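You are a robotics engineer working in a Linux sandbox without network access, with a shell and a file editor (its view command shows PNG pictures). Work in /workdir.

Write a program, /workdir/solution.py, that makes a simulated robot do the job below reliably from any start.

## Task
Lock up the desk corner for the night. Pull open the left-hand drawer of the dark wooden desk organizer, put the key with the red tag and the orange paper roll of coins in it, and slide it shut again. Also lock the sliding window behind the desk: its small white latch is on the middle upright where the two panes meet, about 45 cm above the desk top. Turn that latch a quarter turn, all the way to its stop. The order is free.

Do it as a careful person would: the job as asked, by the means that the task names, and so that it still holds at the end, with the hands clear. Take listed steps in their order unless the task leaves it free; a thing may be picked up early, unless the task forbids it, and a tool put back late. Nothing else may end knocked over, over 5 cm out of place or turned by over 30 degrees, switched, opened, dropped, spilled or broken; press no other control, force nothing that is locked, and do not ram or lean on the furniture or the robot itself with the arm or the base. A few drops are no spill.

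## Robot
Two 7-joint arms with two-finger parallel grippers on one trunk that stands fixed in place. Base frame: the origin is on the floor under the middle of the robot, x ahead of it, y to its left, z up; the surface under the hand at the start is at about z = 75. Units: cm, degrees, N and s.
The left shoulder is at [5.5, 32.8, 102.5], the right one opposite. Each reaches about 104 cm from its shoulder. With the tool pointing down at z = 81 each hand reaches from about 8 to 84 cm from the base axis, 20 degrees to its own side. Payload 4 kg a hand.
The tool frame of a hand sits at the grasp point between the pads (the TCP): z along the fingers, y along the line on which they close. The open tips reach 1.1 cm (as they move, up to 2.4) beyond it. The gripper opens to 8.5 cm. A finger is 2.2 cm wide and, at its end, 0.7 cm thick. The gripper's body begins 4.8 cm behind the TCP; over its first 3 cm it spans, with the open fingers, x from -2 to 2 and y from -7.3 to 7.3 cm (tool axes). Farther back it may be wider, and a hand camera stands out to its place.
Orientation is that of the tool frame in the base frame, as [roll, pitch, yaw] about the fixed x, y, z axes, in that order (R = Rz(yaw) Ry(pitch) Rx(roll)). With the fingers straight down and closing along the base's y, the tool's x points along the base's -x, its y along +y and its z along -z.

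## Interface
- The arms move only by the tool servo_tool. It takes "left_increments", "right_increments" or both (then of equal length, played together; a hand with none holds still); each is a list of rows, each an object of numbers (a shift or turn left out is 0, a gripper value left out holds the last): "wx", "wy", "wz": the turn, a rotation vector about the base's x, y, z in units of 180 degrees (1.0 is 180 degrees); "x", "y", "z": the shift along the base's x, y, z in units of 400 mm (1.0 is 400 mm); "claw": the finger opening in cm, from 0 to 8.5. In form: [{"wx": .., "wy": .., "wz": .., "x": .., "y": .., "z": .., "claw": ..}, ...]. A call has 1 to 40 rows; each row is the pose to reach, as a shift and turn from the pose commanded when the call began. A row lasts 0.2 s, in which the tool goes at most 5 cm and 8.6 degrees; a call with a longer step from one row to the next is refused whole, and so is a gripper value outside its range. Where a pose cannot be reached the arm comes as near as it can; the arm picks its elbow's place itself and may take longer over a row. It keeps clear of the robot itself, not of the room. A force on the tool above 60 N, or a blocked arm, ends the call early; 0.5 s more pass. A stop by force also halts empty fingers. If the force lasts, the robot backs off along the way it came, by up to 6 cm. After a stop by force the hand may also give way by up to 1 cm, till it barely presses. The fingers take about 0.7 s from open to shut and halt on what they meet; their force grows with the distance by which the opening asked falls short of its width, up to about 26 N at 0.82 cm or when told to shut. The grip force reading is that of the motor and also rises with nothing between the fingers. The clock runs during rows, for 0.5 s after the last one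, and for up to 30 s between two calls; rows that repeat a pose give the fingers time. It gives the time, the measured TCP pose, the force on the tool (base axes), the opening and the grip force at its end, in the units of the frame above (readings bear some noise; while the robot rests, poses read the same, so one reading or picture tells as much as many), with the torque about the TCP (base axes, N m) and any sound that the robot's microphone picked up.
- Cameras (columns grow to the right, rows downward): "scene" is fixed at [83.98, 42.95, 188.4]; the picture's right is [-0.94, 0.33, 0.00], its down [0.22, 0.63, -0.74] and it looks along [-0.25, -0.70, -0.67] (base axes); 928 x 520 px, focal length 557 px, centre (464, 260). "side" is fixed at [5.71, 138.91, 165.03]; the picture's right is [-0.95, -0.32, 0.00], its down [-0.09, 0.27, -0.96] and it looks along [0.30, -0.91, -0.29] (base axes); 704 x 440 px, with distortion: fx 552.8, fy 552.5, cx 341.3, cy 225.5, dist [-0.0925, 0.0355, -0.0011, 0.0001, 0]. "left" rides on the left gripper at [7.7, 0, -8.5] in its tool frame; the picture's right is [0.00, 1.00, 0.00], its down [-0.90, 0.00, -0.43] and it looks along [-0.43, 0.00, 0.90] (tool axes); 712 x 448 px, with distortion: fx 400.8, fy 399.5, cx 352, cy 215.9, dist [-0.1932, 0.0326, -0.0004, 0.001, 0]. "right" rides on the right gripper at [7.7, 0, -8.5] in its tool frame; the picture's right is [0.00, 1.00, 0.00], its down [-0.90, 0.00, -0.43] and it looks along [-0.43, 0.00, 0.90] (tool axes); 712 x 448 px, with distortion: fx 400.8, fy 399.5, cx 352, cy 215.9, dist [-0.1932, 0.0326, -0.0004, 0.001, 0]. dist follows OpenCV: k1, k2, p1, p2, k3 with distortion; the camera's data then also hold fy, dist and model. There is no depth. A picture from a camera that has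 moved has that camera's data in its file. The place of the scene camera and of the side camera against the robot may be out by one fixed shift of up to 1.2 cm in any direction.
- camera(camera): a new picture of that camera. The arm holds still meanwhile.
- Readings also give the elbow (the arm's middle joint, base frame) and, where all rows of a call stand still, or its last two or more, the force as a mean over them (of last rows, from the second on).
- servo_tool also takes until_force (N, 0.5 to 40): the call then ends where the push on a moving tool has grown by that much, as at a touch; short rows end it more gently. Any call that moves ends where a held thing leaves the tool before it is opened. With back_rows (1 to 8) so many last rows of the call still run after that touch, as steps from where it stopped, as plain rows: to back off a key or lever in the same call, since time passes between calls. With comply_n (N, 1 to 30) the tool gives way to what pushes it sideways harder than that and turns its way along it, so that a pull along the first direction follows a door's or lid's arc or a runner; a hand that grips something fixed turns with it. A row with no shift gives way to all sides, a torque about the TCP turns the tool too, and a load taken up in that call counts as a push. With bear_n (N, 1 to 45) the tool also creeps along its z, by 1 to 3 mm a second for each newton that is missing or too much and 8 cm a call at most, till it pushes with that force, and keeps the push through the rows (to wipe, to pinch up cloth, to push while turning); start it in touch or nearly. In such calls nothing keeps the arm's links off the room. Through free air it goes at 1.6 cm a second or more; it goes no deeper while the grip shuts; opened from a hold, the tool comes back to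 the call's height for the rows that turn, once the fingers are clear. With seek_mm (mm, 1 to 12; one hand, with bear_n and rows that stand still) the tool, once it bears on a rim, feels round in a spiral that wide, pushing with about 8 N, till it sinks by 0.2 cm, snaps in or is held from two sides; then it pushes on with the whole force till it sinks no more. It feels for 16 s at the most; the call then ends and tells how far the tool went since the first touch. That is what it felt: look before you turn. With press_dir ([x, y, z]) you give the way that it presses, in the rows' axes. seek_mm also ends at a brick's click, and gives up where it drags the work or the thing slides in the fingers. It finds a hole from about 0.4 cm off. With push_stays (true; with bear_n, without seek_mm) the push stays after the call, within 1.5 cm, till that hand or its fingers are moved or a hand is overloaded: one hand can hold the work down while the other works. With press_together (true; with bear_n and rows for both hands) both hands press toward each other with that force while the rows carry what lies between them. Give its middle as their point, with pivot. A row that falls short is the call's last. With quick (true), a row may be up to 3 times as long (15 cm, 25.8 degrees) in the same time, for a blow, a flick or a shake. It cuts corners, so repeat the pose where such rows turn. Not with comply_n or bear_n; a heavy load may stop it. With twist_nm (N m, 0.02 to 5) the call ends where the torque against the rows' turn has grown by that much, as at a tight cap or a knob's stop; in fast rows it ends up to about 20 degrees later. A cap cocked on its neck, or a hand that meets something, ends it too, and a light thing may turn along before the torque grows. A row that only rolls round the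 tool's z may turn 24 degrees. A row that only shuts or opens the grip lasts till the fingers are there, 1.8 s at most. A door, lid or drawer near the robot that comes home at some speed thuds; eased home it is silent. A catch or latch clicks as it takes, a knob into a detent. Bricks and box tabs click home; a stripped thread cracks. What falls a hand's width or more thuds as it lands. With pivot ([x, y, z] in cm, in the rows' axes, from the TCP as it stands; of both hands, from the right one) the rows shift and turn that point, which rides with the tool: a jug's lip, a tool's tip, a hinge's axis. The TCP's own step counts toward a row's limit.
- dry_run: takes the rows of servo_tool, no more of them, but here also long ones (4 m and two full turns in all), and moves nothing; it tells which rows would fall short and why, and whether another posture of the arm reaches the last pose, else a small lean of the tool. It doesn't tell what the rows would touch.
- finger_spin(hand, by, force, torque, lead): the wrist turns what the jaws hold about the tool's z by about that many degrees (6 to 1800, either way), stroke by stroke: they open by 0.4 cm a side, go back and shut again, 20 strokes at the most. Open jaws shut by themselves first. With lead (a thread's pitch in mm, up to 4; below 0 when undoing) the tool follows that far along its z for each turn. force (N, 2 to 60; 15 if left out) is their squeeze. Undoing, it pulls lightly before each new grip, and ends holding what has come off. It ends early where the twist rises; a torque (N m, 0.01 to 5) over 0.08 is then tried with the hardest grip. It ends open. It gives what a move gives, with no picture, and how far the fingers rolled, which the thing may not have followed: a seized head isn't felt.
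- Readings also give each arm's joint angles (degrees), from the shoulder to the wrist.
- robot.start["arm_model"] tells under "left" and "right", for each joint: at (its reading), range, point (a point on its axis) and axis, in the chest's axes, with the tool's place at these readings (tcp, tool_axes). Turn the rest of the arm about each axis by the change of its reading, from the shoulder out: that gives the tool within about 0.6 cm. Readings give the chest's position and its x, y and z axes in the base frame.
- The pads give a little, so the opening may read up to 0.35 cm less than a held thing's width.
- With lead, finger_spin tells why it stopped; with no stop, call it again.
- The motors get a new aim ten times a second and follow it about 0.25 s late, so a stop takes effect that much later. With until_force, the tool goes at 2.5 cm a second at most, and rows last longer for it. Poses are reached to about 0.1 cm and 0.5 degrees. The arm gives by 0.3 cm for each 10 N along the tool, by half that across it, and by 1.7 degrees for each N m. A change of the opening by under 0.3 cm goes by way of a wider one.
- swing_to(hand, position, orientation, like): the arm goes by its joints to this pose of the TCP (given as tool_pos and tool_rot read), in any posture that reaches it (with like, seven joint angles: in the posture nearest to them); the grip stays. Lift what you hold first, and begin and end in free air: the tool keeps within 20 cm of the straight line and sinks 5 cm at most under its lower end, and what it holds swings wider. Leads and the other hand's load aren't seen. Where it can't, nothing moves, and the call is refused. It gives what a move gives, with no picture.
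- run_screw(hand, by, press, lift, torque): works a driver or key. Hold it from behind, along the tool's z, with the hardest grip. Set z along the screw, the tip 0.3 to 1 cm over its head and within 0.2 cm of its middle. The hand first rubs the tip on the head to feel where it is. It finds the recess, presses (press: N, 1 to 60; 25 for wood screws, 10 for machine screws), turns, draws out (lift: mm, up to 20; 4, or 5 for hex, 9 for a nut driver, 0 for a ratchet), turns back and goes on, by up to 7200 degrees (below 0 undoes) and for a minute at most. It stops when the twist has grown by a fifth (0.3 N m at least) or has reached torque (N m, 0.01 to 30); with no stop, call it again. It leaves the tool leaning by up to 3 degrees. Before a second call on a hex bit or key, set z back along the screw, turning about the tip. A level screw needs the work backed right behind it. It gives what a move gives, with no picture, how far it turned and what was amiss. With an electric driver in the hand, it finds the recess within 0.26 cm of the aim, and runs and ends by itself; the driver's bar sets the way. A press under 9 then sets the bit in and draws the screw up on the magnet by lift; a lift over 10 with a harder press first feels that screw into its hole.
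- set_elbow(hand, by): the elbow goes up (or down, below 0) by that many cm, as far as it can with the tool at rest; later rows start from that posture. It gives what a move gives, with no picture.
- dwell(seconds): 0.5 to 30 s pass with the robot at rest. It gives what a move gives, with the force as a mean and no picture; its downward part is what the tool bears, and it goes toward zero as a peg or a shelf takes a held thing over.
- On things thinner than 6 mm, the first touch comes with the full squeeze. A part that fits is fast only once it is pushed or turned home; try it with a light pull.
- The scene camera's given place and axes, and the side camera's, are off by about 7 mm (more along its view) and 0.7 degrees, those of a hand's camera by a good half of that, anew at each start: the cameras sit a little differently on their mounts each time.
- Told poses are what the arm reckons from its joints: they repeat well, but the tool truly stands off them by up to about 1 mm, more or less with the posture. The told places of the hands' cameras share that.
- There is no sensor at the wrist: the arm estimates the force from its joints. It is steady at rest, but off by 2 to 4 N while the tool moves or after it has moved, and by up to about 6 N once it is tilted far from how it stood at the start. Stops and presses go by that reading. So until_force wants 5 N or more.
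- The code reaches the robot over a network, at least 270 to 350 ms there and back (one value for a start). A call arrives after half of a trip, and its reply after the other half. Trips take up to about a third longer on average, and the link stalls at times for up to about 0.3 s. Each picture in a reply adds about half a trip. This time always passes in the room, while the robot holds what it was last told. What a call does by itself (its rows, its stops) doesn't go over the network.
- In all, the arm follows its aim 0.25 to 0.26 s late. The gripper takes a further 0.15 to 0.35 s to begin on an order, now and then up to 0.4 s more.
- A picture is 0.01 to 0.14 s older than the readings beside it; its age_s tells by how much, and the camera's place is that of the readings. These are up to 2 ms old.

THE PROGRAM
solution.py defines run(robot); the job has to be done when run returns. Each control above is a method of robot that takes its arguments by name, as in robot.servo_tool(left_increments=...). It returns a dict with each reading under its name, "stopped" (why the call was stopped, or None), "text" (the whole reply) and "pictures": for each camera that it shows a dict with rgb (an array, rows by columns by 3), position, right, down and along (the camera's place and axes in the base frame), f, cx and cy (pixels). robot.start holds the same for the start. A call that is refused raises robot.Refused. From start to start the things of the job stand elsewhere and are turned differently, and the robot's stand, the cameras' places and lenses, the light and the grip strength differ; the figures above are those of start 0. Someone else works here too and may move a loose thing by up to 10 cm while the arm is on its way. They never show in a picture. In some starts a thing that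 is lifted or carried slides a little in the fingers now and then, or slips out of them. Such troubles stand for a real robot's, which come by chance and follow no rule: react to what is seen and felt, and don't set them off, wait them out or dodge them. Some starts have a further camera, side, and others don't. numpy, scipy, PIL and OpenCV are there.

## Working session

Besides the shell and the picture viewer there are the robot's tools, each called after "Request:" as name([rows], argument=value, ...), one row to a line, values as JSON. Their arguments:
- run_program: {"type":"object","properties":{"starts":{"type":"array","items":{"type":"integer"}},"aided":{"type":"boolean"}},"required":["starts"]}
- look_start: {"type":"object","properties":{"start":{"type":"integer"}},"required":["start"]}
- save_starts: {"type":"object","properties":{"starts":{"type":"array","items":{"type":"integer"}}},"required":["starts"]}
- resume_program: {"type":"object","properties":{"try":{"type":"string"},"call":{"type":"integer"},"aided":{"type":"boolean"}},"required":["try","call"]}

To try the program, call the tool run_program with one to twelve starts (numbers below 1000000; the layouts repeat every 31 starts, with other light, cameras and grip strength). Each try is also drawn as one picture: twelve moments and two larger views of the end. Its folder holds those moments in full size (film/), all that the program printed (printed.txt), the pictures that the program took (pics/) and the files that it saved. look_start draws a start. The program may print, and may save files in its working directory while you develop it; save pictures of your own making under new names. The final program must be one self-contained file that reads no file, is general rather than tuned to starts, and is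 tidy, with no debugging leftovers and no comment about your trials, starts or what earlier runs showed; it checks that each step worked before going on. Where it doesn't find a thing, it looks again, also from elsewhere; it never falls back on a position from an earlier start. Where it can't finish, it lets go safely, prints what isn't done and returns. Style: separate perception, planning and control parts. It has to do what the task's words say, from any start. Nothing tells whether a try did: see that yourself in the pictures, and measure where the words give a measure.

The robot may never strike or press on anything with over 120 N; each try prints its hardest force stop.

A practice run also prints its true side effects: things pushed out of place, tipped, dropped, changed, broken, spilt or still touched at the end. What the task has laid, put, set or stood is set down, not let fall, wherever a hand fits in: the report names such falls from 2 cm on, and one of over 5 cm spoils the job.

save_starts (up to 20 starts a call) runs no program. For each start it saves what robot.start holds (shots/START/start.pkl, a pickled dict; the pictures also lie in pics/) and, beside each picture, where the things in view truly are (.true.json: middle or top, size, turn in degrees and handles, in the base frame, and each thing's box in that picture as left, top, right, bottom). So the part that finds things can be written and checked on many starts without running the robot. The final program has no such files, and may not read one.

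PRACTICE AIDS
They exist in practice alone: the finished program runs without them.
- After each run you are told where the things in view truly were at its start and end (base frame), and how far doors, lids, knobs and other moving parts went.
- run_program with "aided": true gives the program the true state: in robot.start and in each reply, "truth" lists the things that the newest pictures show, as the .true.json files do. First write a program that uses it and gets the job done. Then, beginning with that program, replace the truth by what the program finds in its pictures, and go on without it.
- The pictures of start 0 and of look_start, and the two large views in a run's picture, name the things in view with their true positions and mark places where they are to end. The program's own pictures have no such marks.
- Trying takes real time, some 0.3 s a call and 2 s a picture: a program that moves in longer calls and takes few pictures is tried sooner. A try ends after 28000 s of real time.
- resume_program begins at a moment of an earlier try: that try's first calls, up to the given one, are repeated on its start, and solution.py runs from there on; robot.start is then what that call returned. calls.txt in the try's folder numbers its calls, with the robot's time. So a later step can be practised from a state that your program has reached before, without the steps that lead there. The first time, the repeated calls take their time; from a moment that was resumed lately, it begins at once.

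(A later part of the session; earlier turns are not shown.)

View /tmp/m25.png

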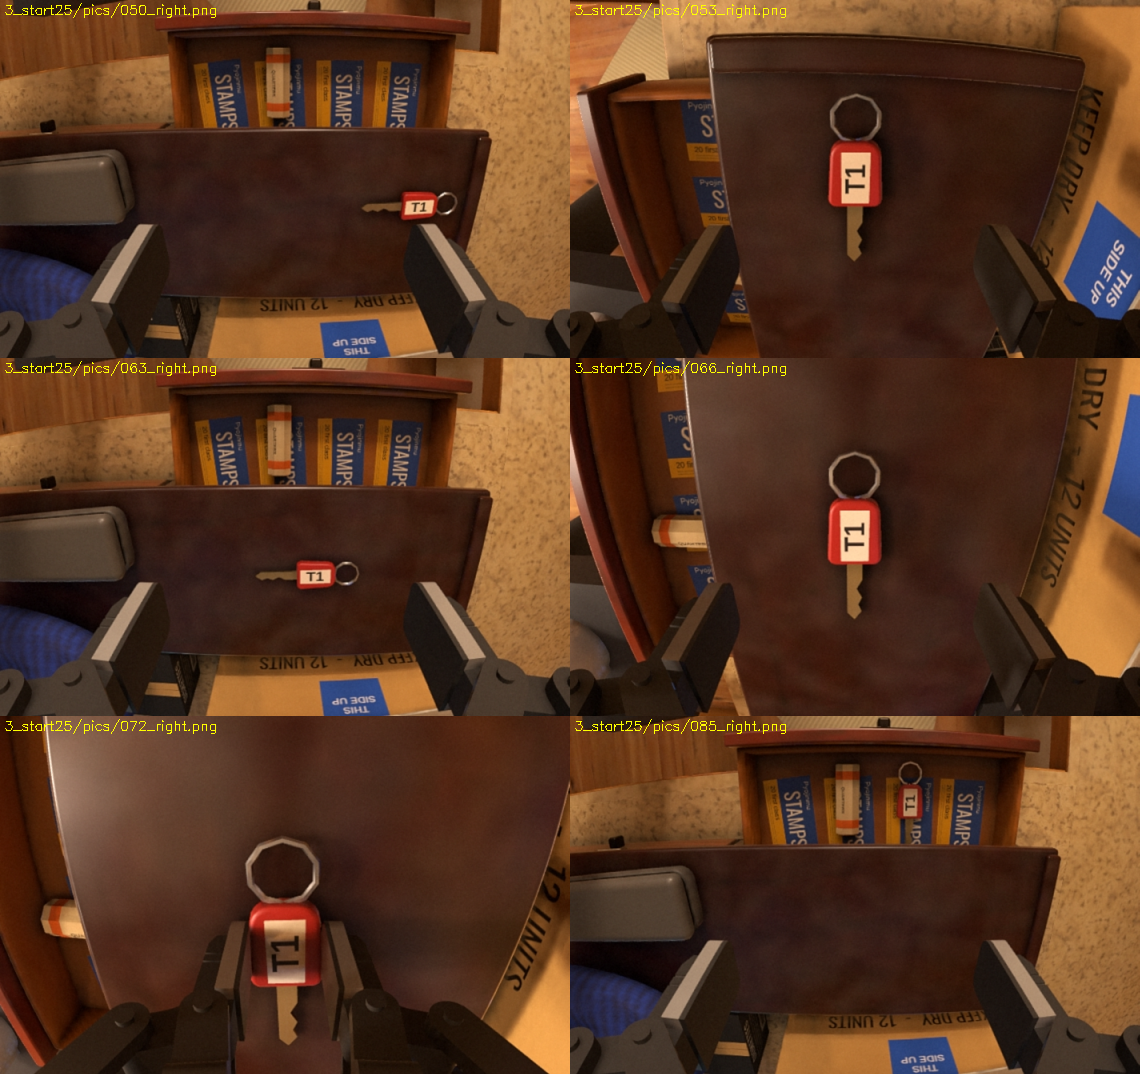

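Request:
run_program(starts=[100,207,313,419,525,631,737,843,949,1055])

```text
start 100: the program ran to its end; ended at 206 s after 95 calls; force stops 0; side effects: none; picture: runs/024_start100/film.png
truly, at the start (base frame, cm): stamp drawer middle [67.5, -21.1, 78.2], slid to 0.0 (shut 0.0, open 11.0); ignition key middle [75.0, -15.5, 84.4], turned -45.0 degrees; coin roll middle [66.0, -21.9, 85.2], turned -59.0 degrees; window latch middle [86.4, -77.6, 121.9], turned to 90.0 degrees (shut 0.0, open 90.0); glasses case lid middle [48.1, -37.8, 87.0], turned to -0.0 degrees (shut 0.0, open 100.0); glasses case middle [48.1, -37.8, 85.0], turned -133.0 degrees; knitted hat middle [53.8, -54.0, 87.6]; clip drawer middle [45.7, -41.8, 78.2], slid to 0.0 (shut 0.0, open 11.0); desk organizer middle [58.8, -33.8, 79.8], turned -137.0 degrees; pencil middle [39.6, -64.4, 85.3], turned -128.0 degrees; pen middle [37.0, -66.3, 84.9], turned -152.0 degrees; pen middle [38.1, -67.3, 85.0], turned -91.0 degrees; pencil cup middle [38.4, -65.5, 82.9], turned -135.0 degrees
truly, at the end (base frame, cm): stamp drawer middle [67.5, -21.1, 78.2], slid to 0.0 (shut 0.0, open 11.0); ignition key middle [73.9, -18.3, 77.0], turned -135.0 degrees; coin roll middle [66.5, -23.0, 77.8], turned -46.0 degrees; window latch middle [85.6, -78.4, 121.0], turned to -0.0 degrees (shut 0.0, open 90.0); tall carton wall-side flap middle [50.7, -76.6, 101.0], turned to 2.0 degrees (shut -88.0, open 175.0); berry box rear flap middle [94.5, -46.7, 107.6], turned to -0.0 degrees (shut -88.0, open 175.0); tied cable bundle middle [83.6, -43.5, 98.9], turned -83.0 degrees; floppy disk middle [61.6, -76.8, 91.4], turned -141.0 degrees; tall carton rear flap middle [50.6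, -87.4, 101.0], turned to 3.0 degrees (shut -88.0, open 175.0); sliding window middle [105.9, -61.0, 143.9], slid to 0.01 (shut 0.0, open 45.0); diskette stand middle [61.7, -76.9, 89.5], turned -141.0 degrees; berry box middle [87.7, -39.6, 97.8], turned -136.0 degrees; knitted hat middle [53.8, -54.0, 87.6]; tall carton front flap middle [39.6, -76.4, 96.0], turned to 172.0 degrees (shut -88.0, open 175.0); old modem middle [92.3, -35.0, 97.4], turned -131.0 degrees
truly, parts that move: stamp drawer slides from 0 (shut) to 110 (open) mm: 0 at the start, 0 to 108.9 on the way, 0 at the end; window latch turns from 0 (shut) to 90 (open) degrees: 90 at the start, -0 to 90 on the way, -0 at the end; glasses case lid turns from 0 (shut) to 100 (open) degrees: -0 at the start, -0 to -0 on the way, -0 at the end; clip drawer slides from 0 (shut) to 110 (open) mm: 0 at the start, 0 to 0 on the way, 0 at the end; writing board slides from 0 (shut) to 300 (open) mm: 0 at the start, 0 to 0 on the way, 0 at the end; berry box wall-side flap turns from -88 (shut) to 175 (open) degrees: 22 at the start, 22 to 22 on the way, 22 at the end; berry box rear flap turns from -88 (shut) to 175 (open) degrees: -0 at the start, -0 to -0 on the way, -0 at the end; sliding window slides from 0 (shut) to 450 (open) mm: 0 at the start, 0 to 0.1 on the way, 0.1 at the end
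The key and the coins are in the shut drawer, and the window is locked.

start 207: the program ran to its end; ended at 202 s after 95 calls; force stops 0; side effects: none; picture: runs/024_start207/film.png
truly, at the start (base frame, cm): stamp drawer middle [67.5, -21.1, 78.2], slid to 0.0 (shut 0.0, open 11.0); ignition key middle [75.0, -15.5, 84.4], turned -45.0 degrees; coin roll middle [65.6, -27.2, 85.2], turned -177.0 degrees; window latch middle [86.4, -77.6, 121.9], turned to 90.0 degrees (shut 0.0, open 90.0); glasses case lid middle [48.1, -37.8, 87.0], turned to -0.0 degrees (shut 0.0, open 100.0); glasses case middle [48.1, -37.8, 85.0], turned -133.0 degrees; knitted hat middle [53.8, -54.0, 87.6]; clip drawer middle [45.7, -41.8, 78.2], slid to -0.0 (shut 0.0, open 11.0); desk organizer middle [58.8, -33.8, 79.8], turned -137.0 degrees; pencil middle [39.6, -64.4, 85.3], turned -128.0 degrees; pen middle [37.0, -66.3, 84.9], turned -152.0 degrees; pen middle [38.1, -67.3, 85.0], turned -91.0 degrees; pencil cup middle [38.4, -65.5, 82.9], turned -135.0 degrees
truly, at the end (base frame, cm): stamp drawer middle [67.5, -21.1, 78.2], slid to 0.0 (shut 0.0, open 11.0); ignition key middle [73.7, -18.3, 77.0], turned -137.0 degrees; coin roll middle [63.9, -25.4, 77.8], turned -47.0 degrees; window latch middle [85.6, -78.4, 121.0], turned to -0.0 degrees (shut 0.0, open 90.0); tall carton wall-side flap middle [50.7, -76.6, 101.0], turned to 2.0 degrees (shut -88.0, open 175.0); berry box rear flap middle [94.5, -46.7, 107.6], turned to -0.0 degrees (shut -88.0, open 175.0); tied cable bundle middle [83.6, -43.5, 98.9], turned -83.0 degrees; floppy disk middle [61.6, -76.8, 91.4], turned -141.0 degrees; tall carton rear flap middle [50.6, -87.4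, 101.0], turned to 3.0 degrees (shut -88.0, open 175.0); diskette stand middle [61.7, -76.9, 89.5], turned -141.0 degrees; sliding window middle [105.9, -61.0, 143.9], slid to 0.01 (shut 0.0, open 45.0); berry box middle [87.7, -39.6, 97.8], turned -136.0 degrees; knitted hat middle [53.8, -54.0, 87.6]; tall carton front flap middle [39.6, -76.4, 96.0], turned to 172.0 degrees (shut -88.0, open 175.0); old modem middle [92.3, -35.0, 97.4], turned -131.0 degrees
truly, parts that move: stamp drawer slides from 0 (shut) to 110 (open) mm: 0 at the start, 0 to 108.4 on the way, 0 at the end; window latch turns from 0 (shut) to 90 (open) degrees: 90 at the start, -0 to 90 on the way, -0 at the end; glasses case lid turns from 0 (shut) to 100 (open) degrees: -0 at the start, -0 to -0 on the way, -0 at the end; clip drawer slides from 0 (shut) to 110 (open) mm: -0 at the start, -0 to -0 on the way, 0 at the end; writing board slides from 0 (shut) to 300 (open) mm: 0 at the start, 0 to 0 on the way, 0 at the end; berry box wall-side flap turns from -88 (shut) to 175 (open) degrees: 22 at the start, 22 to 22 on the way, 22 at the end; berry box rear flap turns from -88 (shut) to 175 (open) degrees: -0 at the start, -0 to -0 on the way, -0 at the end; sliding window slides from 0 (shut) to 450 (open) mm: 0 at the start, 0 to 0.1 on the way, 0.1 at the end
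The key and the coins are in the shut drawer, and the window is locked.

start 313: the program ran to its end; ended at 209 s after 98 calls; force stops 0; side effects: none; picture: runs/024_start313/film.png
truly, at the start (base frame, cm): stamp drawer middle [27.8, -67.7, 78.2], slid to 0.0 (shut 0.0, open 11.0); ignition key middle [37.1, -69.0, 84.4], turned -90.0 degrees; coin roll middle [25.7, -67.1, 85.2], turned -154.0 degrees; window latch middle [1.2, -120.9, 121.9], turned to 90.0 degrees (shut 0.0, open 90.0); reading lamp head middle [40.2, 45.7, 125.9], turned to -0.0 degrees (shut -25.0, open 40.0); glasses case lid middle [2.3, -65.7, 87.0], turned to -0.0 degrees (shut 0.0, open 100.0); glasses case middle [2.3, -65.7, 85.0], turned -178.0 degrees; desk organizer middle [12.7, -70.5, 79.8], turned 178.0 degrees; tied cable bundle middle [23.4, -94.9, 98.9], turned -128.0 degrees; berry box middle [29.0, -95.0, 97.8], turned 179.0 degrees; knitted hat middle [-5.2, -81.2, 87.6]; old modem middle [35.5, -95.0, 97.4], turned -176.0 degrees; clip drawer middle [-2.2, -66.9, 78.2], slid to 0.0 (shut 0.0, open 11.0); plastic document sleeve middle [29.5, -95.5, 90.1], turned -177.0 degrees; berry box wall-side flap middle [43.2, -95.2, 109.3], turned to 22.0 degrees (shut -88.0, open 175.0); berry box rear flap middle [28.8, -104.8, 107.6], turned to -0.0 degrees (shut -88.0, open 175.0)
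truly, at the end (base frame, cm): stamp drawer middle [27.8, -67.7, 78.2], slid to -0.0 (shut 0.0, open 11.0); ignition key middle [34.4, -70.0, 77.0], turned -1.0 degrees; coin roll middle [26.0, -68.6, 77.8], turned -93.0 degrees; window latch middle [0.1, -120.9, 121.0], turned to -0.0 degrees (shut 0.0, open 90.0); reading lamp head middle [40.2, 45.7, 125.9], turned to -0.0 degrees (shut -25.0, open 40.0); berry box rear flap middle [28.8, -104.8, 107.6], turned to -0.0 degrees (shut -88.0, open 175.0); tall carton wall-side flap middle [-23.3, -95.0, 101.0], turned to 2.0 degrees (shut -88.0, open 175.0); tied cable bundle middle [23.4, -94.9, 98.9], turned -128.0 degrees; floppy disk middle [-15.8, -102.9, 91.4], turned 174.0 degrees; tall carton rear flap middle [-31.0, -102.5, 101.0], turned to 3.0 degrees (shut -88.0, open 175.0); sliding window middle [26.8, -123.1, 143.9], slid to -0.0 (shut 0.0, open 45.0); diskette stand middle [-15.8, -103.0, 89.5], turned 174.0 degrees; berry box middle [29.0, -95.0, 97.8], turned 179.0 degrees; knitted hat middle [-5.2, -81.2, 87.6]; old modem middle [35.5, -95.0, 97.4], turned -176.0 degrees; tall carton front flap middle [-31.0, -87.0, 96.0], turned to 172.0 degrees (shut -88.0, open 175.0)
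truly, parts that move: stamp drawer slides from 0 (shut) to 110 (open) mm: 0 at the start, 0 to 106.9 on the way, -0 at the end; window latch turns from 0 (shut) to 90 (open) degrees: 90 at the start, -0 to 90 on the way, -0 at the end; reading lamp head turns from -25 (shut) to 40 (open) degrees: -0 at the start, -0 to -0 on the way, -0 at the end; glasses case lid turns from 0 (shut) to 100 (open) degrees: -0 at the start, -0 to -0 on the way, -0 at the end; clip drawer slides from 0 (shut) to 110 (open) mm: 0 at the start, 0 to 0 on the way, 0 at the end; berry box wall-side flap turns from -88 (shut) to 175 (open) degrees: 22 at the start, 22 to 22 on the way, 22 at the end; berry box rear flap turns from -88 (shut) to 175 (open) degrees: -0 at the start, -0 to -0 on the way, -0 at the end; sliding window slides from 0 (shut) to 450 (open) mm: 0 at the start, 0 to 0 on the way, -0 at the end
The key and the coins are in the shut drawer, and the window is locked.

start 419: the program ran to its end; ended at 209 s after 94 calls; force stops 0; side effects: none; picture: runs/024_start419/film.png
truly, at the start (base frame, cm): stamp drawer middle [67.5, -21.1, 78.2], slid to 0.0 (shut 0.0, open 11.0); ignition key middle [75.0, -15.5, 84.4], turned -45.0 degrees; coin roll middle [59.5, -30.0, 85.2], turned 29.0 degrees; window latch middle [86.4, -77.6, 121.9], turned to 90.0 degrees (shut 0.0, open 90.0); glasses case lid middle [48.1, -37.8, 87.0], turned to -0.0 degrees (shut 0.0, open 100.0); glasses case middle [48.1, -37.8, 85.0], turned -133.0 degrees; knitted hat middle [53.8, -54.0, 87.6]; clip drawer middle [45.7, -41.8, 78.2], slid to 0.0 (shut 0.0, open 11.0); desk organizer middle [58.8, -33.8, 79.8], turned -137.0 degrees; pencil middle [39.6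, -64.4, 85.3], turned -128.0 degrees; pen middle [37.0, -66.3, 84.9], turned -152.0 degrees; pen middle [38.1, -67.3, 85.0], turned -91.0 degrees; pencil cup middle [38.4, -65.5, 82.9], turned -135.0 degrees
truly, at the end (base frame, cm): stamp drawer middle [67.5, -21.1, 78.2], slid to 0.0 (shut 0.0, open 11.0); ignition key middle [73.6, -18.1, 77.0], turned -138.0 degrees; coin roll middle [63.5, -26.2, 77.8], turned 133.0 degrees; window latch middle [85.6, -78.4, 121.0], turned to -0.0 degrees (shut 0.0, open 90.0); berry box rear flap middle [94.5, -46.7, 107.6], turned to -0.0 degrees (shut -88.0, open 175.0); tall carton wall-side flap middle [50.7, -76.6, 101.0], turned to 2.0 degrees (shut -88.0, open 175.0); tied cable bundle middle [83.6, -43.5, 98.9], turned -83.0 degrees; floppy disk middle [61.6, -76.8, 91.4], turned -141.0 degrees; tall carton rear flap middle [50.6, -87.4, 101.0], turned to 3.0 degrees (shut -88.0, open 175.0); sliding window middle [105.9, -61.0, 143.9], slid to -0.0 (shut 0.0, open 45.0); diskette stand middle [61.7, -76.9, 89.5], turned -141.0 degrees; berry box middle [87.7, -39.6, 97.8], turned -136.0 degrees; knitted hat middle [53.8, -54.0, 87.6]; tall carton front flap middle [39.6, -76.4, 96.0], turned to 172.0 degrees (shut -88.0, open 175.0); old modem middle [92.3, -35.0, 97.4], turned -131.0 degrees
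truly, parts that move: stamp drawer slides from 0 (shut) to 110 (open) mm: 0 at the start, 0 to 108.8 on the way, 0 at the end; window latch turns from 0 (shut) to 90 (open) degrees: 90 at the start, -0 to 90 on the way, -0 at the end; glasses case lid turns from 0 (shut) to 100 (open) degrees: -0 at the start, -0 to -0 on the way, -0 at the end; clip drawer slides from 0 (shut) to 110 (open) mm: 0 at the start, 0 to 0 on the way, 0 at the end; writing board slides from 0 (shut) to 300 (open) mm: 0 at the start, 0 to 0 on the way, 0 at the end; berry box wall-side flap turns from -88 (shut) to 175 (open) degrees: 22 at the start, 22 to 22 on the way, 22 at the end; berry box rear flap turns from -88 (shut) to 175 (open) degrees: -0 at the start, -0 to -0 on the way, -0 at the end; sliding window slides from 0 (shut) to 450 (open) mm: 0 at the start, 0 to 0 on the way, -0 at the end
The key and the coins are in the shut drawer, and the window is locked.

start 525: the program ran to its end; ended at 208 s after 95 calls; force stops 0; side effects: none; picture: runs/024_start525/film.png
truly, at the start (base frame, cm): stamp drawer middle [67.5, -21.1, 78.2], slid to 0.0 (shut 0.0, open 11.0); ignition key middle [75.0, -15.5, 84.4], turned -45.0 degrees; coin roll middle [61.7, -22.1, 85.2], turned -98.0 degrees; window latch middle [86.4, -77.6, 121.9], turned to 90.0 degrees (shut 0.0, open 90.0); glasses case lid middle [48.1, -37.8, 87.0], turned to -0.0 degrees (shut 0.0, open 100.0); glasses case middle [48.1, -37.8, 85.0], turned -133.0 degrees; knitted hat middle [53.8, -54.0, 87.6]; clip drawer middle [45.7, -41.8, 78.2], slid to 0.0 (shut 0.0, open 11.0); desk organizer middle [58.8, -33.8, 79.8], turned -137.0 degrees; pencil middle [39.6, -64.4, 85.3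], turned -128.0 degrees; pen middle [37.0, -66.3, 84.9], turned -152.0 degrees; pen middle [38.1, -67.3, 85.0], turned -91.0 degrees; pencil cup middle [38.4, -65.5, 82.9], turned -135.0 degrees
truly, at the end (base frame, cm): stamp drawer middle [67.5, -21.1, 78.2], slid to 0.0 (shut 0.0, open 11.0); ignition key middle [73.6, -18.2, 77.0], turned -143.0 degrees; coin roll middle [64.7, -24.8, 77.8], turned -46.0 degrees; window latch middle [85.6, -78.4, 121.0], turned to -0.0 degrees (shut 0.0, open 90.0); tall carton wall-side flap middle [50.7, -76.6, 101.0], turned to 2.0 degrees (shut -88.0, open 175.0); berry box rear flap middle [94.5, -46.7, 107.6], turned to -0.0 degrees (shut -88.0, open 175.0); tied cable bundle middle [83.6, -43.5, 98.9], turned -83.0 degrees; floppy disk middle [61.6, -76.8, 91.4], turned -141.0 degrees; tall carton rear flap middle [50.6, -87.4, 101.0], turned to 3.0 degrees (shut -88.0, open 175.0); diskette stand middle [61.7, -76.9, 89.5], turned -141.0 degrees; sliding window middle [105.9, -61.0, 143.9], slid to 0.0 (shut 0.0, open 45.0); berry box middle [87.7, -39.6, 97.8], turned -136.0 degrees; knitted hat middle [53.8, -54.0, 87.6]; tall carton front flap middle [39.6, -76.4, 96.0], turned to 172.0 degrees (shut -88.0, open 175.0); old modem middle [92.3, -35.0, 97.4], turned -131.0 degrees
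truly, parts that move: stamp drawer slides from 0 (shut) to 110 (open) mm: 0 at the start, 0 to 107.9 on the way, 0 at the end; window latch turns from 0 (shut) to 90 (open) degrees: 90 at the start, -0 to 90 on the way, -0 at the end; glasses case lid turns from 0 (shut) to 100 (open) degrees: -0 at the start, -0 to -0 on the way, -0 at the end; clip drawer slides from 0 (shut) to 110 (open) mm: 0 at the start, 0 to 0 on the way, 0 at the end; writing board slides from 0 (shut) to 300 (open) mm: 0 at the start, 0 to 0 on the way, 0 at the end; berry box wall-side flap turns from -88 (shut) to 175 (open) degrees: 22 at the start, 22 to 22 on the way, 22 at the end; berry box rear flap turns from -88 (shut) to 175 (open) degrees: -0 at the start, -0 to -0 on the way, -0 at the end; sliding window slides from 0 (shut) to 450 (open) mm: 0 at the start, 0 to 0 on the way, 0 at the end
The key and the coins are in the shut drawer, and the window is locked.

start 631: the program ran to its end; ended at 202 s after 96 calls; force stops 0; side effects: none; picture: runs/024_start631/film.png
truly, at the start (base frame, cm): stamp drawer middle [67.5, -21.1, 78.2], slid to 0.0 (shut 0.0, open 11.0); ignition key middle [75.0, -15.5, 84.4], turned -45.0 degrees; coin roll middle [62.2, -28.6, 85.2], turned 36.0 degrees; window latch middle [86.4, -77.6, 121.9], turned to 90.0 degrees (shut 0.0, open 90.0); glasses case lid middle [48.1, -37.8, 87.0], turned to -0.0 degrees (shut 0.0, open 100.0); glasses case middle [48.1, -37.8, 85.0], turned -133.0 degrees; knitted hat middle [53.8, -54.0, 87.6]; clip drawer middle [45.7, -41.8, 78.2], slid to 0.0 (shut 0.0, open 11.0); desk organizer middle [58.8, -33.8, 79.8], turned -137.0 degrees; pencil middle [39.6, -64.4, 85.3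], turned -128.0 degrees; pen middle [37.0, -66.3, 84.9], turned -152.0 degrees; pen middle [38.1, -67.3, 85.0], turned -91.0 degrees; pencil cup middle [38.4, -65.5, 82.9], turned -135.0 degrees
truly, at the end (base frame, cm): stamp drawer middle [67.5, -21.1, 78.2], slid to 0.0 (shut 0.0, open 11.0); ignition key middle [71.9, -19.4, 77.0], turned 41.0 degrees; coin roll middle [63.3, -26.1, 77.8], turned 133.0 degrees; window latch middle [85.6, -78.4, 121.0], turned to -0.0 degrees (shut 0.0, open 90.0); berry box rear flap middle [94.5, -46.7, 107.6], turned to -0.0 degrees (shut -88.0, open 175.0); tall carton wall-side flap middle [50.7, -76.6, 101.0], turned to 2.0 degrees (shut -88.0, open 175.0); tied cable bundle middle [83.6, -43.5, 98.9], turned -83.0 degrees; floppy disk middle [61.6, -76.8, 91.4], turned -141.0 degrees; tall carton rear flap middle [50.6, -87.4, 101.0], turned to 3.0 degrees (shut -88.0, open 175.0); sliding window middle [105.9, -61.0, 143.9], slid to -0.0 (shut 0.0, open 45.0); diskette stand middle [61.7, -76.9, 89.5], turned -141.0 degrees; berry box middle [87.7, -39.6, 97.8], turned -136.0 degrees; knitted hat middle [53.8, -54.0, 87.6]; old modem middle [92.3, -35.0, 97.4], turned -131.0 degrees; tall carton front flap middle [39.6, -76.4, 96.0], turned to 172.0 degrees (shut -88.0, open 175.0)
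truly, parts that move: stamp drawer slides from 0 (shut) to 110 (open) mm: 0 at the start, 0 to 108.6 on the way, 0 at the end; window latch turns from 0 (shut) to 90 (open) degrees: 90 at the start, -0 to 90 on the way, -0 at the end; glasses case lid turns from 0 (shut) to 100 (open) degrees: -0 at the start, -0 to -0 on the way, -0 at the end; clip drawer slides from 0 (shut) to 110 (open) mm: 0 at the start, 0 to 0 on the way, 0 at the end; writing board slides from 0 (shut) to 300 (open) mm: 0 at the start, 0 to 0 on the way, 0 at the end; berry box wall-side flap turns from -88 (shut) to 175 (open) degrees: 22 at the start, 22 to 22 on the way, 22 at the end; berry box rear flap turns from -88 (shut) to 175 (open) degrees: -0 at the start, -0 to -0 on the way, -0 at the end; sliding window slides from 0 (shut) to 450 (open) mm: 0 at the start, 0 to 0 on the way, -0 at the end
The key and the coins are in the shut drawer, and the window is locked.

start 737: the program ran to its end; ended at 207 s after 94 calls; force stops 0; side effects: none; picture: runs/024_start737/film.png
truly, at the start (base frame, cm): stamp drawer middle [60.4, -28.2, 78.2], slid to 0.0 (shut 0.0, open 11.0); ignition key middle [68.0, -22.6, 84.4], turned -45.0 degrees; coin roll middle [49.6, -36.4, 85.2], turned 118.0 degrees; window latch middle [79.3, -84.6, 121.9], turned to 90.0 degrees (shut 0.0, open 90.0); glasses case lid middle [41.0, -44.8, 87.0], turned to -0.0 degrees (shut 0.0, open 100.0); glasses case middle [41.0, -44.8, 85.0], turned -133.0 degrees; desk organizer middle [51.8, -40.9, 79.8], turned -137.0 degrees; clip drawer middle [38.7, -48.9, 78.2], slid to 0.0 (shut 0.0, open 11.0); knitted hat middle [46.7, -61.1, 87.6]; stuffed tote bag middle [60.1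, 53.0, 93.9], turned -135.0 degrees
truly, at the end (base frame, cm): stamp drawer middle [60.4, -28.2, 78.2], slid to 0.0 (shut 0.0, open 11.0); ignition key middle [66.3, -24.9, 77.0], turned 44.0 degrees; coin roll middle [56.1, -33.0, 77.8], turned -46.0 degrees; window latch middle [78.5, -85.4, 121.0], turned to -0.0 degrees (shut 0.0, open 90.0); berry box rear flap middle [87.5, -53.8, 107.6], turned to -0.0 degrees (shut -88.0, open 175.0); tall carton wall-side flap middle [43.6, -83.6, 101.0], turned to 2.0 degrees (shut -88.0, open 175.0); tied cable bundle middle [76.6, -50.6, 98.9], turned -83.0 degrees; floppy disk middle [54.5, -83.9, 91.4], turned -141.0 degrees; tall carton rear flap middle [43.5, -94.4, 101.0], turned to 3.0 degrees (shut -88.0, open 175.0); sliding window middle [98.9, -68.1, 143.9], slid to -0.0 (shut 0.0, open 45.0); diskette stand middle [54.6, -84.0, 89.5], turned -141.0 degrees; stuffed tote bag middle [60.1, 53.0, 93.9], turned -135.0 degrees; berry box middle [80.6, -46.7, 97.8], turned -136.0 degrees; knitted hat middle [46.7, -61.1, 87.6]; tall carton front flap middle [32.6, -83.5, 96.0], turned to 172.0 degrees (shut -88.0, open 175.0); old modem middle [85.2, -42.1, 97.4], turned -131.0 degrees
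truly, parts that move: stamp drawer slides from 0 (shut) to 110 (open) mm: 0 at the start, 0 to 108.5 on the way, 0 at the end; window latch turns from 0 (shut) to 90 (open) degrees: 90 at the start, -0 to 90 on the way, -0 at the end; glasses case lid turns from 0 (shut) to 100 (open) degrees: -0 at the start, -0 to -0 on the way, -0 at the end; clip drawer slides from 0 (shut) to 110 (open) mm: 0 at the start, 0 to 0 on the way, 0 at the end; writing board slides from 0 (shut) to 300 (open) mm: 0 at the start, 0 to 0 on the way, 0 at the end; berry box wall-side flap turns from -88 (shut) to 175 (open) degrees: 22 at the start, 22 to 22 on the way, 22 at the end; berry box rear flap turns from -88 (shut) to 175 (open) degrees: -0 at the start, -0 to -0 on the way, -0 at the end; sliding window slides from 0 (shut) to 450 (open) mm: 0 at the start, 0 to 0 on the way, -0 at the end
The key and the coins are in the shut drawer, and the window is locked.

start 843: the program ran to its end; ended at 212 s after 95 calls; force stops 0; side effects: none; picture: runs/024_start843/film.png
truly, at the start (base frame, cm): stamp drawer middle [27.8, -67.7, 78.2], slid to 0.0 (shut 0.0, open 11.0); ignition key middle [37.1, -69.0, 84.4], turned -90.0 degrees; coin roll middle [25.4, -69.5, 85.2], turned 151.0 degrees; window latch middle [1.2, -120.9, 121.9], turned to 90.0 degrees (shut 0.0, open 90.0); glasses case lid middle [2.3, -65.7, 87.0], turned to -0.0 degrees (shut 0.0, open 100.0); glasses case middle [2.3, -65.7, 85.0], turned -178.0 degrees; desk organizer middle [12.7, -70.5, 79.8], turned 178.0 degrees; tied cable bundle middle [23.4, -94.9, 98.9], turned -128.0 degrees; berry box middle [29.0, -95.0, 97.8], turned 179.0 degrees; knitted hat middle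 [-5.2, -81.2, 87.6]; old modem middle [35.5, -95.0, 97.4], turned -176.0 degrees; clip drawer middle [-2.2, -66.9, 78.2], slid to 0.0 (shut 0.0, open 11.0); plastic document sleeve middle [29.5, -95.5, 90.1], turned -177.0 degrees; berry box wall-side flap middle [43.2, -95.2, 109.3], turned to 22.0 degrees (shut -88.0, open 175.0); berry box rear flap middle [28.8, -104.8, 107.6], turned to -0.0 degrees (shut -88.0, open 175.0); diskette box middle [-3.5, -86.2, 79.4], turned -180.0 degrees
truly, at the end (base frame, cm): stamp drawer middle [27.8, -67.7, 78.2], slid to 0.0 (shut 0.0, open 11.0); ignition key middle [34.3, -69.9, 77.0], turned -3.0 degrees; coin roll middle [25.8, -68.7, 77.8], turned -92.0 degrees; window latch middle [0.1, -120.9, 121.0], turned to -0.0 degrees (shut 0.0, open 90.0); berry box rear flap middle [28.8, -104.8, 107.6], turned to -0.0 degrees (shut -88.0, open 175.0); tall carton wall-side flap middle [-23.3, -95.0, 101.0], turned to 2.0 degrees (shut -88.0, open 175.0); tied cable bundle middle [23.4, -94.9, 98.9], turned -128.0 degrees; floppy disk middle [-15.8, -102.9, 91.4], turned 174.0 degrees; tall carton rear flap middle [-31.0, -102.5, 101.0], turned to 3.0 degrees (shut -88.0, open 175.0); sliding window middle [26.8, -123.1, 143.9], slid to -0.0 (shut 0.0, open 45.0); diskette stand middle [-15.8, -103.0, 89.5], turned 174.0 degrees; berry box middle [29.0, -95.0, 97.8], turned 179.0 degrees; knitted hat middle [-5.2, -81.2, 87.6]; tall carton front flap middle [-31.0, -87.0, 96.0], turned to 172.0 degrees (shut -88.0, open 175.0); old modem middle [35.5, -95.0, 97.4], turned -176.0 degrees
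truly, parts that move: stamp drawer slides from 0 (shut) to 110 (open) mm: 0 at the start, 0 to 107.4 on the way, 0 at the end; window latch turns from 0 (shut) to 90 (open) degrees: 90 at the start, -0 to 90 on the way, -0 at the end; glasses case lid turns from 0 (shut) to 100 (open) degrees: -0 at the start, -0 to -0 on the way, -0 at the end; clip drawer slides from 0 (shut) to 110 (open) mm: 0 at the start, 0 to 0 on the way, 0 at the end; berry box wall-side flap turns from -88 (shut) to 175 (open) degrees: 22 at the start, 22 to 22 on the way, 22 at the end; berry box rear flap turns from -88 (shut) to 175 (open) degrees: -0 at the start, -0 to -0 on the way, -0 at the end; writing board slides from 0 (shut) to 300 (open) mm: 0 at the start, 0 to 0 on the way, 0 at the end; sliding window slides from 0 (shut) to 450 (open) mm: 0 at the start, 0 to 0 on the way, -0 at the end
The key and the coins are in the shut drawer, and the window is locked.

start 949: the program ran to its end; ended at 208 s after 98 calls; force stops 0; side effects: none; picture: runs/024_start949/film.png
truly, at the start (base frame, cm): stamp drawer middle [67.5, -21.1, 78.2], slid to 0.0 (shut 0.0, open 11.0); ignition key middle [75.0, -15.5, 84.4], turned -45.0 degrees; coin roll middle [59.7, -24.9, 85.2], turned 104.0 degrees; window latch middle [86.4, -77.6, 121.9], turned to 90.0 degrees (shut 0.0, open 90.0); glasses case lid middle [48.1, -37.8, 87.0], turned to -0.0 degrees (shut 0.0, open 100.0); glasses case middle [48.1, -37.8, 85.0], turned -133.0 degrees; knitted hat middle [53.8, -54.0, 87.6]; clip drawer middle [45.7, -41.8, 78.2], slid to 0.0 (shut 0.0, open 11.0); desk organizer middle [58.8, -33.8, 79.8], turned -137.0 degrees; pencil middle [39.6, -64.4, 85.3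], turned -128.0 degrees; pen middle [37.0, -66.3, 84.9], turned -152.0 degrees; pen middle [38.1, -67.3, 85.0], turned -91.0 degrees; pencil cup middle [38.4, -65.5, 82.9], turned -135.0 degrees
truly, at the end (base frame, cm): stamp drawer middle [67.5, -21.1, 78.2], slid to 0.0 (shut 0.0, open 11.0); ignition key middle [70.4, -20.5, 77.0], turned 45.0 degrees; coin roll middle [63.4, -26.1, 77.8], turned 134.0 degrees; window latch middle [85.6, -78.4, 121.0], turned to -0.0 degrees (shut 0.0, open 90.0); tall carton wall-side flap middle [50.7, -76.6, 101.0], turned to 2.0 degrees (shut -88.0, open 175.0); berry box rear flap middle [94.5, -46.7, 107.6], turned to -0.0 degrees (shut -88.0, open 175.0); tied cable bundle middle [83.6, -43.5, 98.9], turned -83.0 degrees; floppy disk middle [61.6, -76.8, 91.4], turned -141.0 degrees; tall carton rear flap middle [50.6, -87.4, 101.0], turned to 3.0 degrees (shut -88.0, open 175.0); diskette stand middle [61.7, -76.9, 89.5], turned -141.0 degrees; sliding window middle [105.9, -61.0, 143.9], slid to 0.01 (shut 0.0, open 45.0); berry box middle [87.7, -39.6, 97.8], turned -136.0 degrees; knitted hat middle [53.8, -54.0, 87.6]; tall carton front flap middle [39.6, -76.4, 96.0], turned to 172.0 degrees (shut -88.0, open 175.0); old modem middle [92.3, -35.0, 97.4], turned -131.0 degrees
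truly, parts that move: stamp drawer slides from 0 (shut) to 110 (open) mm: 0 at the start, 0 to 109 on the way, 0 at the end; window latch turns from 0 (shut) to 90 (open) degrees: 90 at the start, -0 to 90 on the way, -0 at the end; glasses case lid turns from 0 (shut) to 100 (open) degrees: -0 at the start, -0 to -0 on the way, -0 at the end; clip drawer slides from 0 (shut) to 110 (open) mm: 0 at the start, 0 to 0 on the way, 0 at the end; writing board slides from 0 (shut) to 300 (open) mm: 0 at the start, 0 to 0 on the way, 0 at the end; berry box wall-side flap turns from -88 (shut) to 175 (open) degrees: 22 at the start, 22 to 22 on the way, 22 at the end; berry box rear flap turns from -88 (shut) to 175 (open) degrees: -0 at the start, -0 to -0 on the way, -0 at the end; sliding window slides from 0 (shut) to 450 (open) mm: 0 at the start, 0 to 0.1 on the way, 0.1 at the end
The key and the coins are in the shut drawer, and the window is locked.

start 1055: the program ran to its end; ended at 199 s after 95 calls; force stops 0; side effects: none; picture: runs/024_start1055/film.png
truly, at the start (base frame, cm): stamp drawer middle [67.5, -21.1, 78.2], slid to 0.0 (shut 0.0, open 11.0); ignition key middle [75.0, -15.5, 84.4], turned -45.0 degrees; coin roll middle [57.0, -28.1, 85.2], turned -52.0 degrees; window latch middle [86.4, -77.6, 121.9], turned to 90.0 degrees (shut 0.0, open 90.0); glasses case lid middle [48.1, -37.8, 87.0], turned to -0.0 degrees (shut 0.0, open 100.0); glasses case middle [48.1, -37.8, 85.0], turned -133.0 degrees; knitted hat middle [53.8, -54.0, 87.6]; clip drawer middle [45.7, -41.8, 78.2], slid to 0.0 (shut 0.0, open 11.0); desk organizer middle [58.8, -33.8, 79.8], turned -137.0 degrees; pencil middle [39.6, -64.4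, 85.3], turned -128.0 degrees; pen middle [37.0, -66.3, 84.9], turned -152.0 degrees; pen middle [38.1, -67.3, 85.0], turned -91.0 degrees; pencil cup middle [38.4, -65.5, 82.9], turned -135.0 degrees
truly, at the end (base frame, cm): stamp drawer middle [67.5, -21.1, 78.2], slid to 0.0 (shut 0.0, open 11.0); ignition key middle [73.6, -18.1, 77.0], turned -139.0 degrees; coin roll middle [63.3, -26.3, 77.8], turned -47.0 degrees; window latch middle [85.6, -78.4, 121.0], turned to -0.0 degrees (shut 0.0, open 90.0); berry box rear flap middle [94.5, -46.7, 107.6], turned to -0.0 degrees (shut -88.0, open 175.0); tall carton wall-side flap middle [50.7, -76.6, 101.0], turned to 2.0 degrees (shut -88.0, open 175.0); tied cable bundle middle [83.6, -43.5, 98.9], turned -83.0 degrees; floppy disk middle [61.6, -76.8, 91.4], turned -141.0 degrees; tall carton rear flap middle [50.6, -87.4, 101.0], turned to 3.0 degrees (shut -88.0, open 175.0); sliding window middle [105.9, -61.0, 143.9], slid to -0.0 (shut 0.0, open 45.0); diskette stand middle [61.7, -76.9, 89.5], turned -141.0 degrees; berry box middle [87.7, -39.6, 97.8], turned -136.0 degrees; knitted hat middle [53.8, -54.0, 87.6]; old modem middle [92.3, -35.0, 97.4], turned -131.0 degrees; tall carton front flap middle [39.6, -76.4, 96.0], turned to 172.0 degrees (shut -88.0, open 175.0)
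truly, parts that move: stamp drawer slides from 0 (shut) to 110 (open) mm: 0 at the start, 0 to 108.6 on the way, 0 at the end; window latch turns from 0 (shut) to 90 (open) degrees: 90 at the start, -0 to 90 on the way, -0 at the end; glasses case lid turns from 0 (shut) to 100 (open) degrees: -0 at the start, -0 to -0 on the way, -0 at the end; clip drawer slides from 0 (shut) to 110 (open) mm: 0 at the start, 0 to 0 on the way, 0 at the end; writing board slides from 0 (shut) to 300 (open) mm: 0 at the start, 0 to 0 on the way, 0 at the end; berry box wall-side flap turns from -88 (shut) to 175 (open) degrees: 22 at the start, 22 to 22 on the way, 22 at the end; berry box rear flap turns from -88 (shut) to 175 (open) degrees: -0 at the start, -0 to -0 on the way, -0 at the end; sliding window slides from 0 (shut) to 450 (open) mm: 0 at the start, 0 to 0 on the way, -0 at the end
The key and the coins are in the shut drawer, and the window is locked.
```

```bash
cd /workdir && cat src/a_head.py src/a2_dims.py src/b_view.py src/c_org.py src/d_plan.py src/e_ctl.py | cmp - solution.py && echo "solution.py is the plain build"; grep -c -i "truth\|pickle\|FAULT" solution.py; grep -h -v "^The key and the coins" runs/02[234]_*/printed.txt
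```

```text
solution.py is the plain build
1
Trying again: the fingers missed the middle of the key.
```

```bash
cd /workdir && grep -n -i "truth\|pickle\|FAULT" solution.py
```

```text
581:        seeds = np.random.default_rng(0).uniform(*self.limits.T, (400, 7))
```

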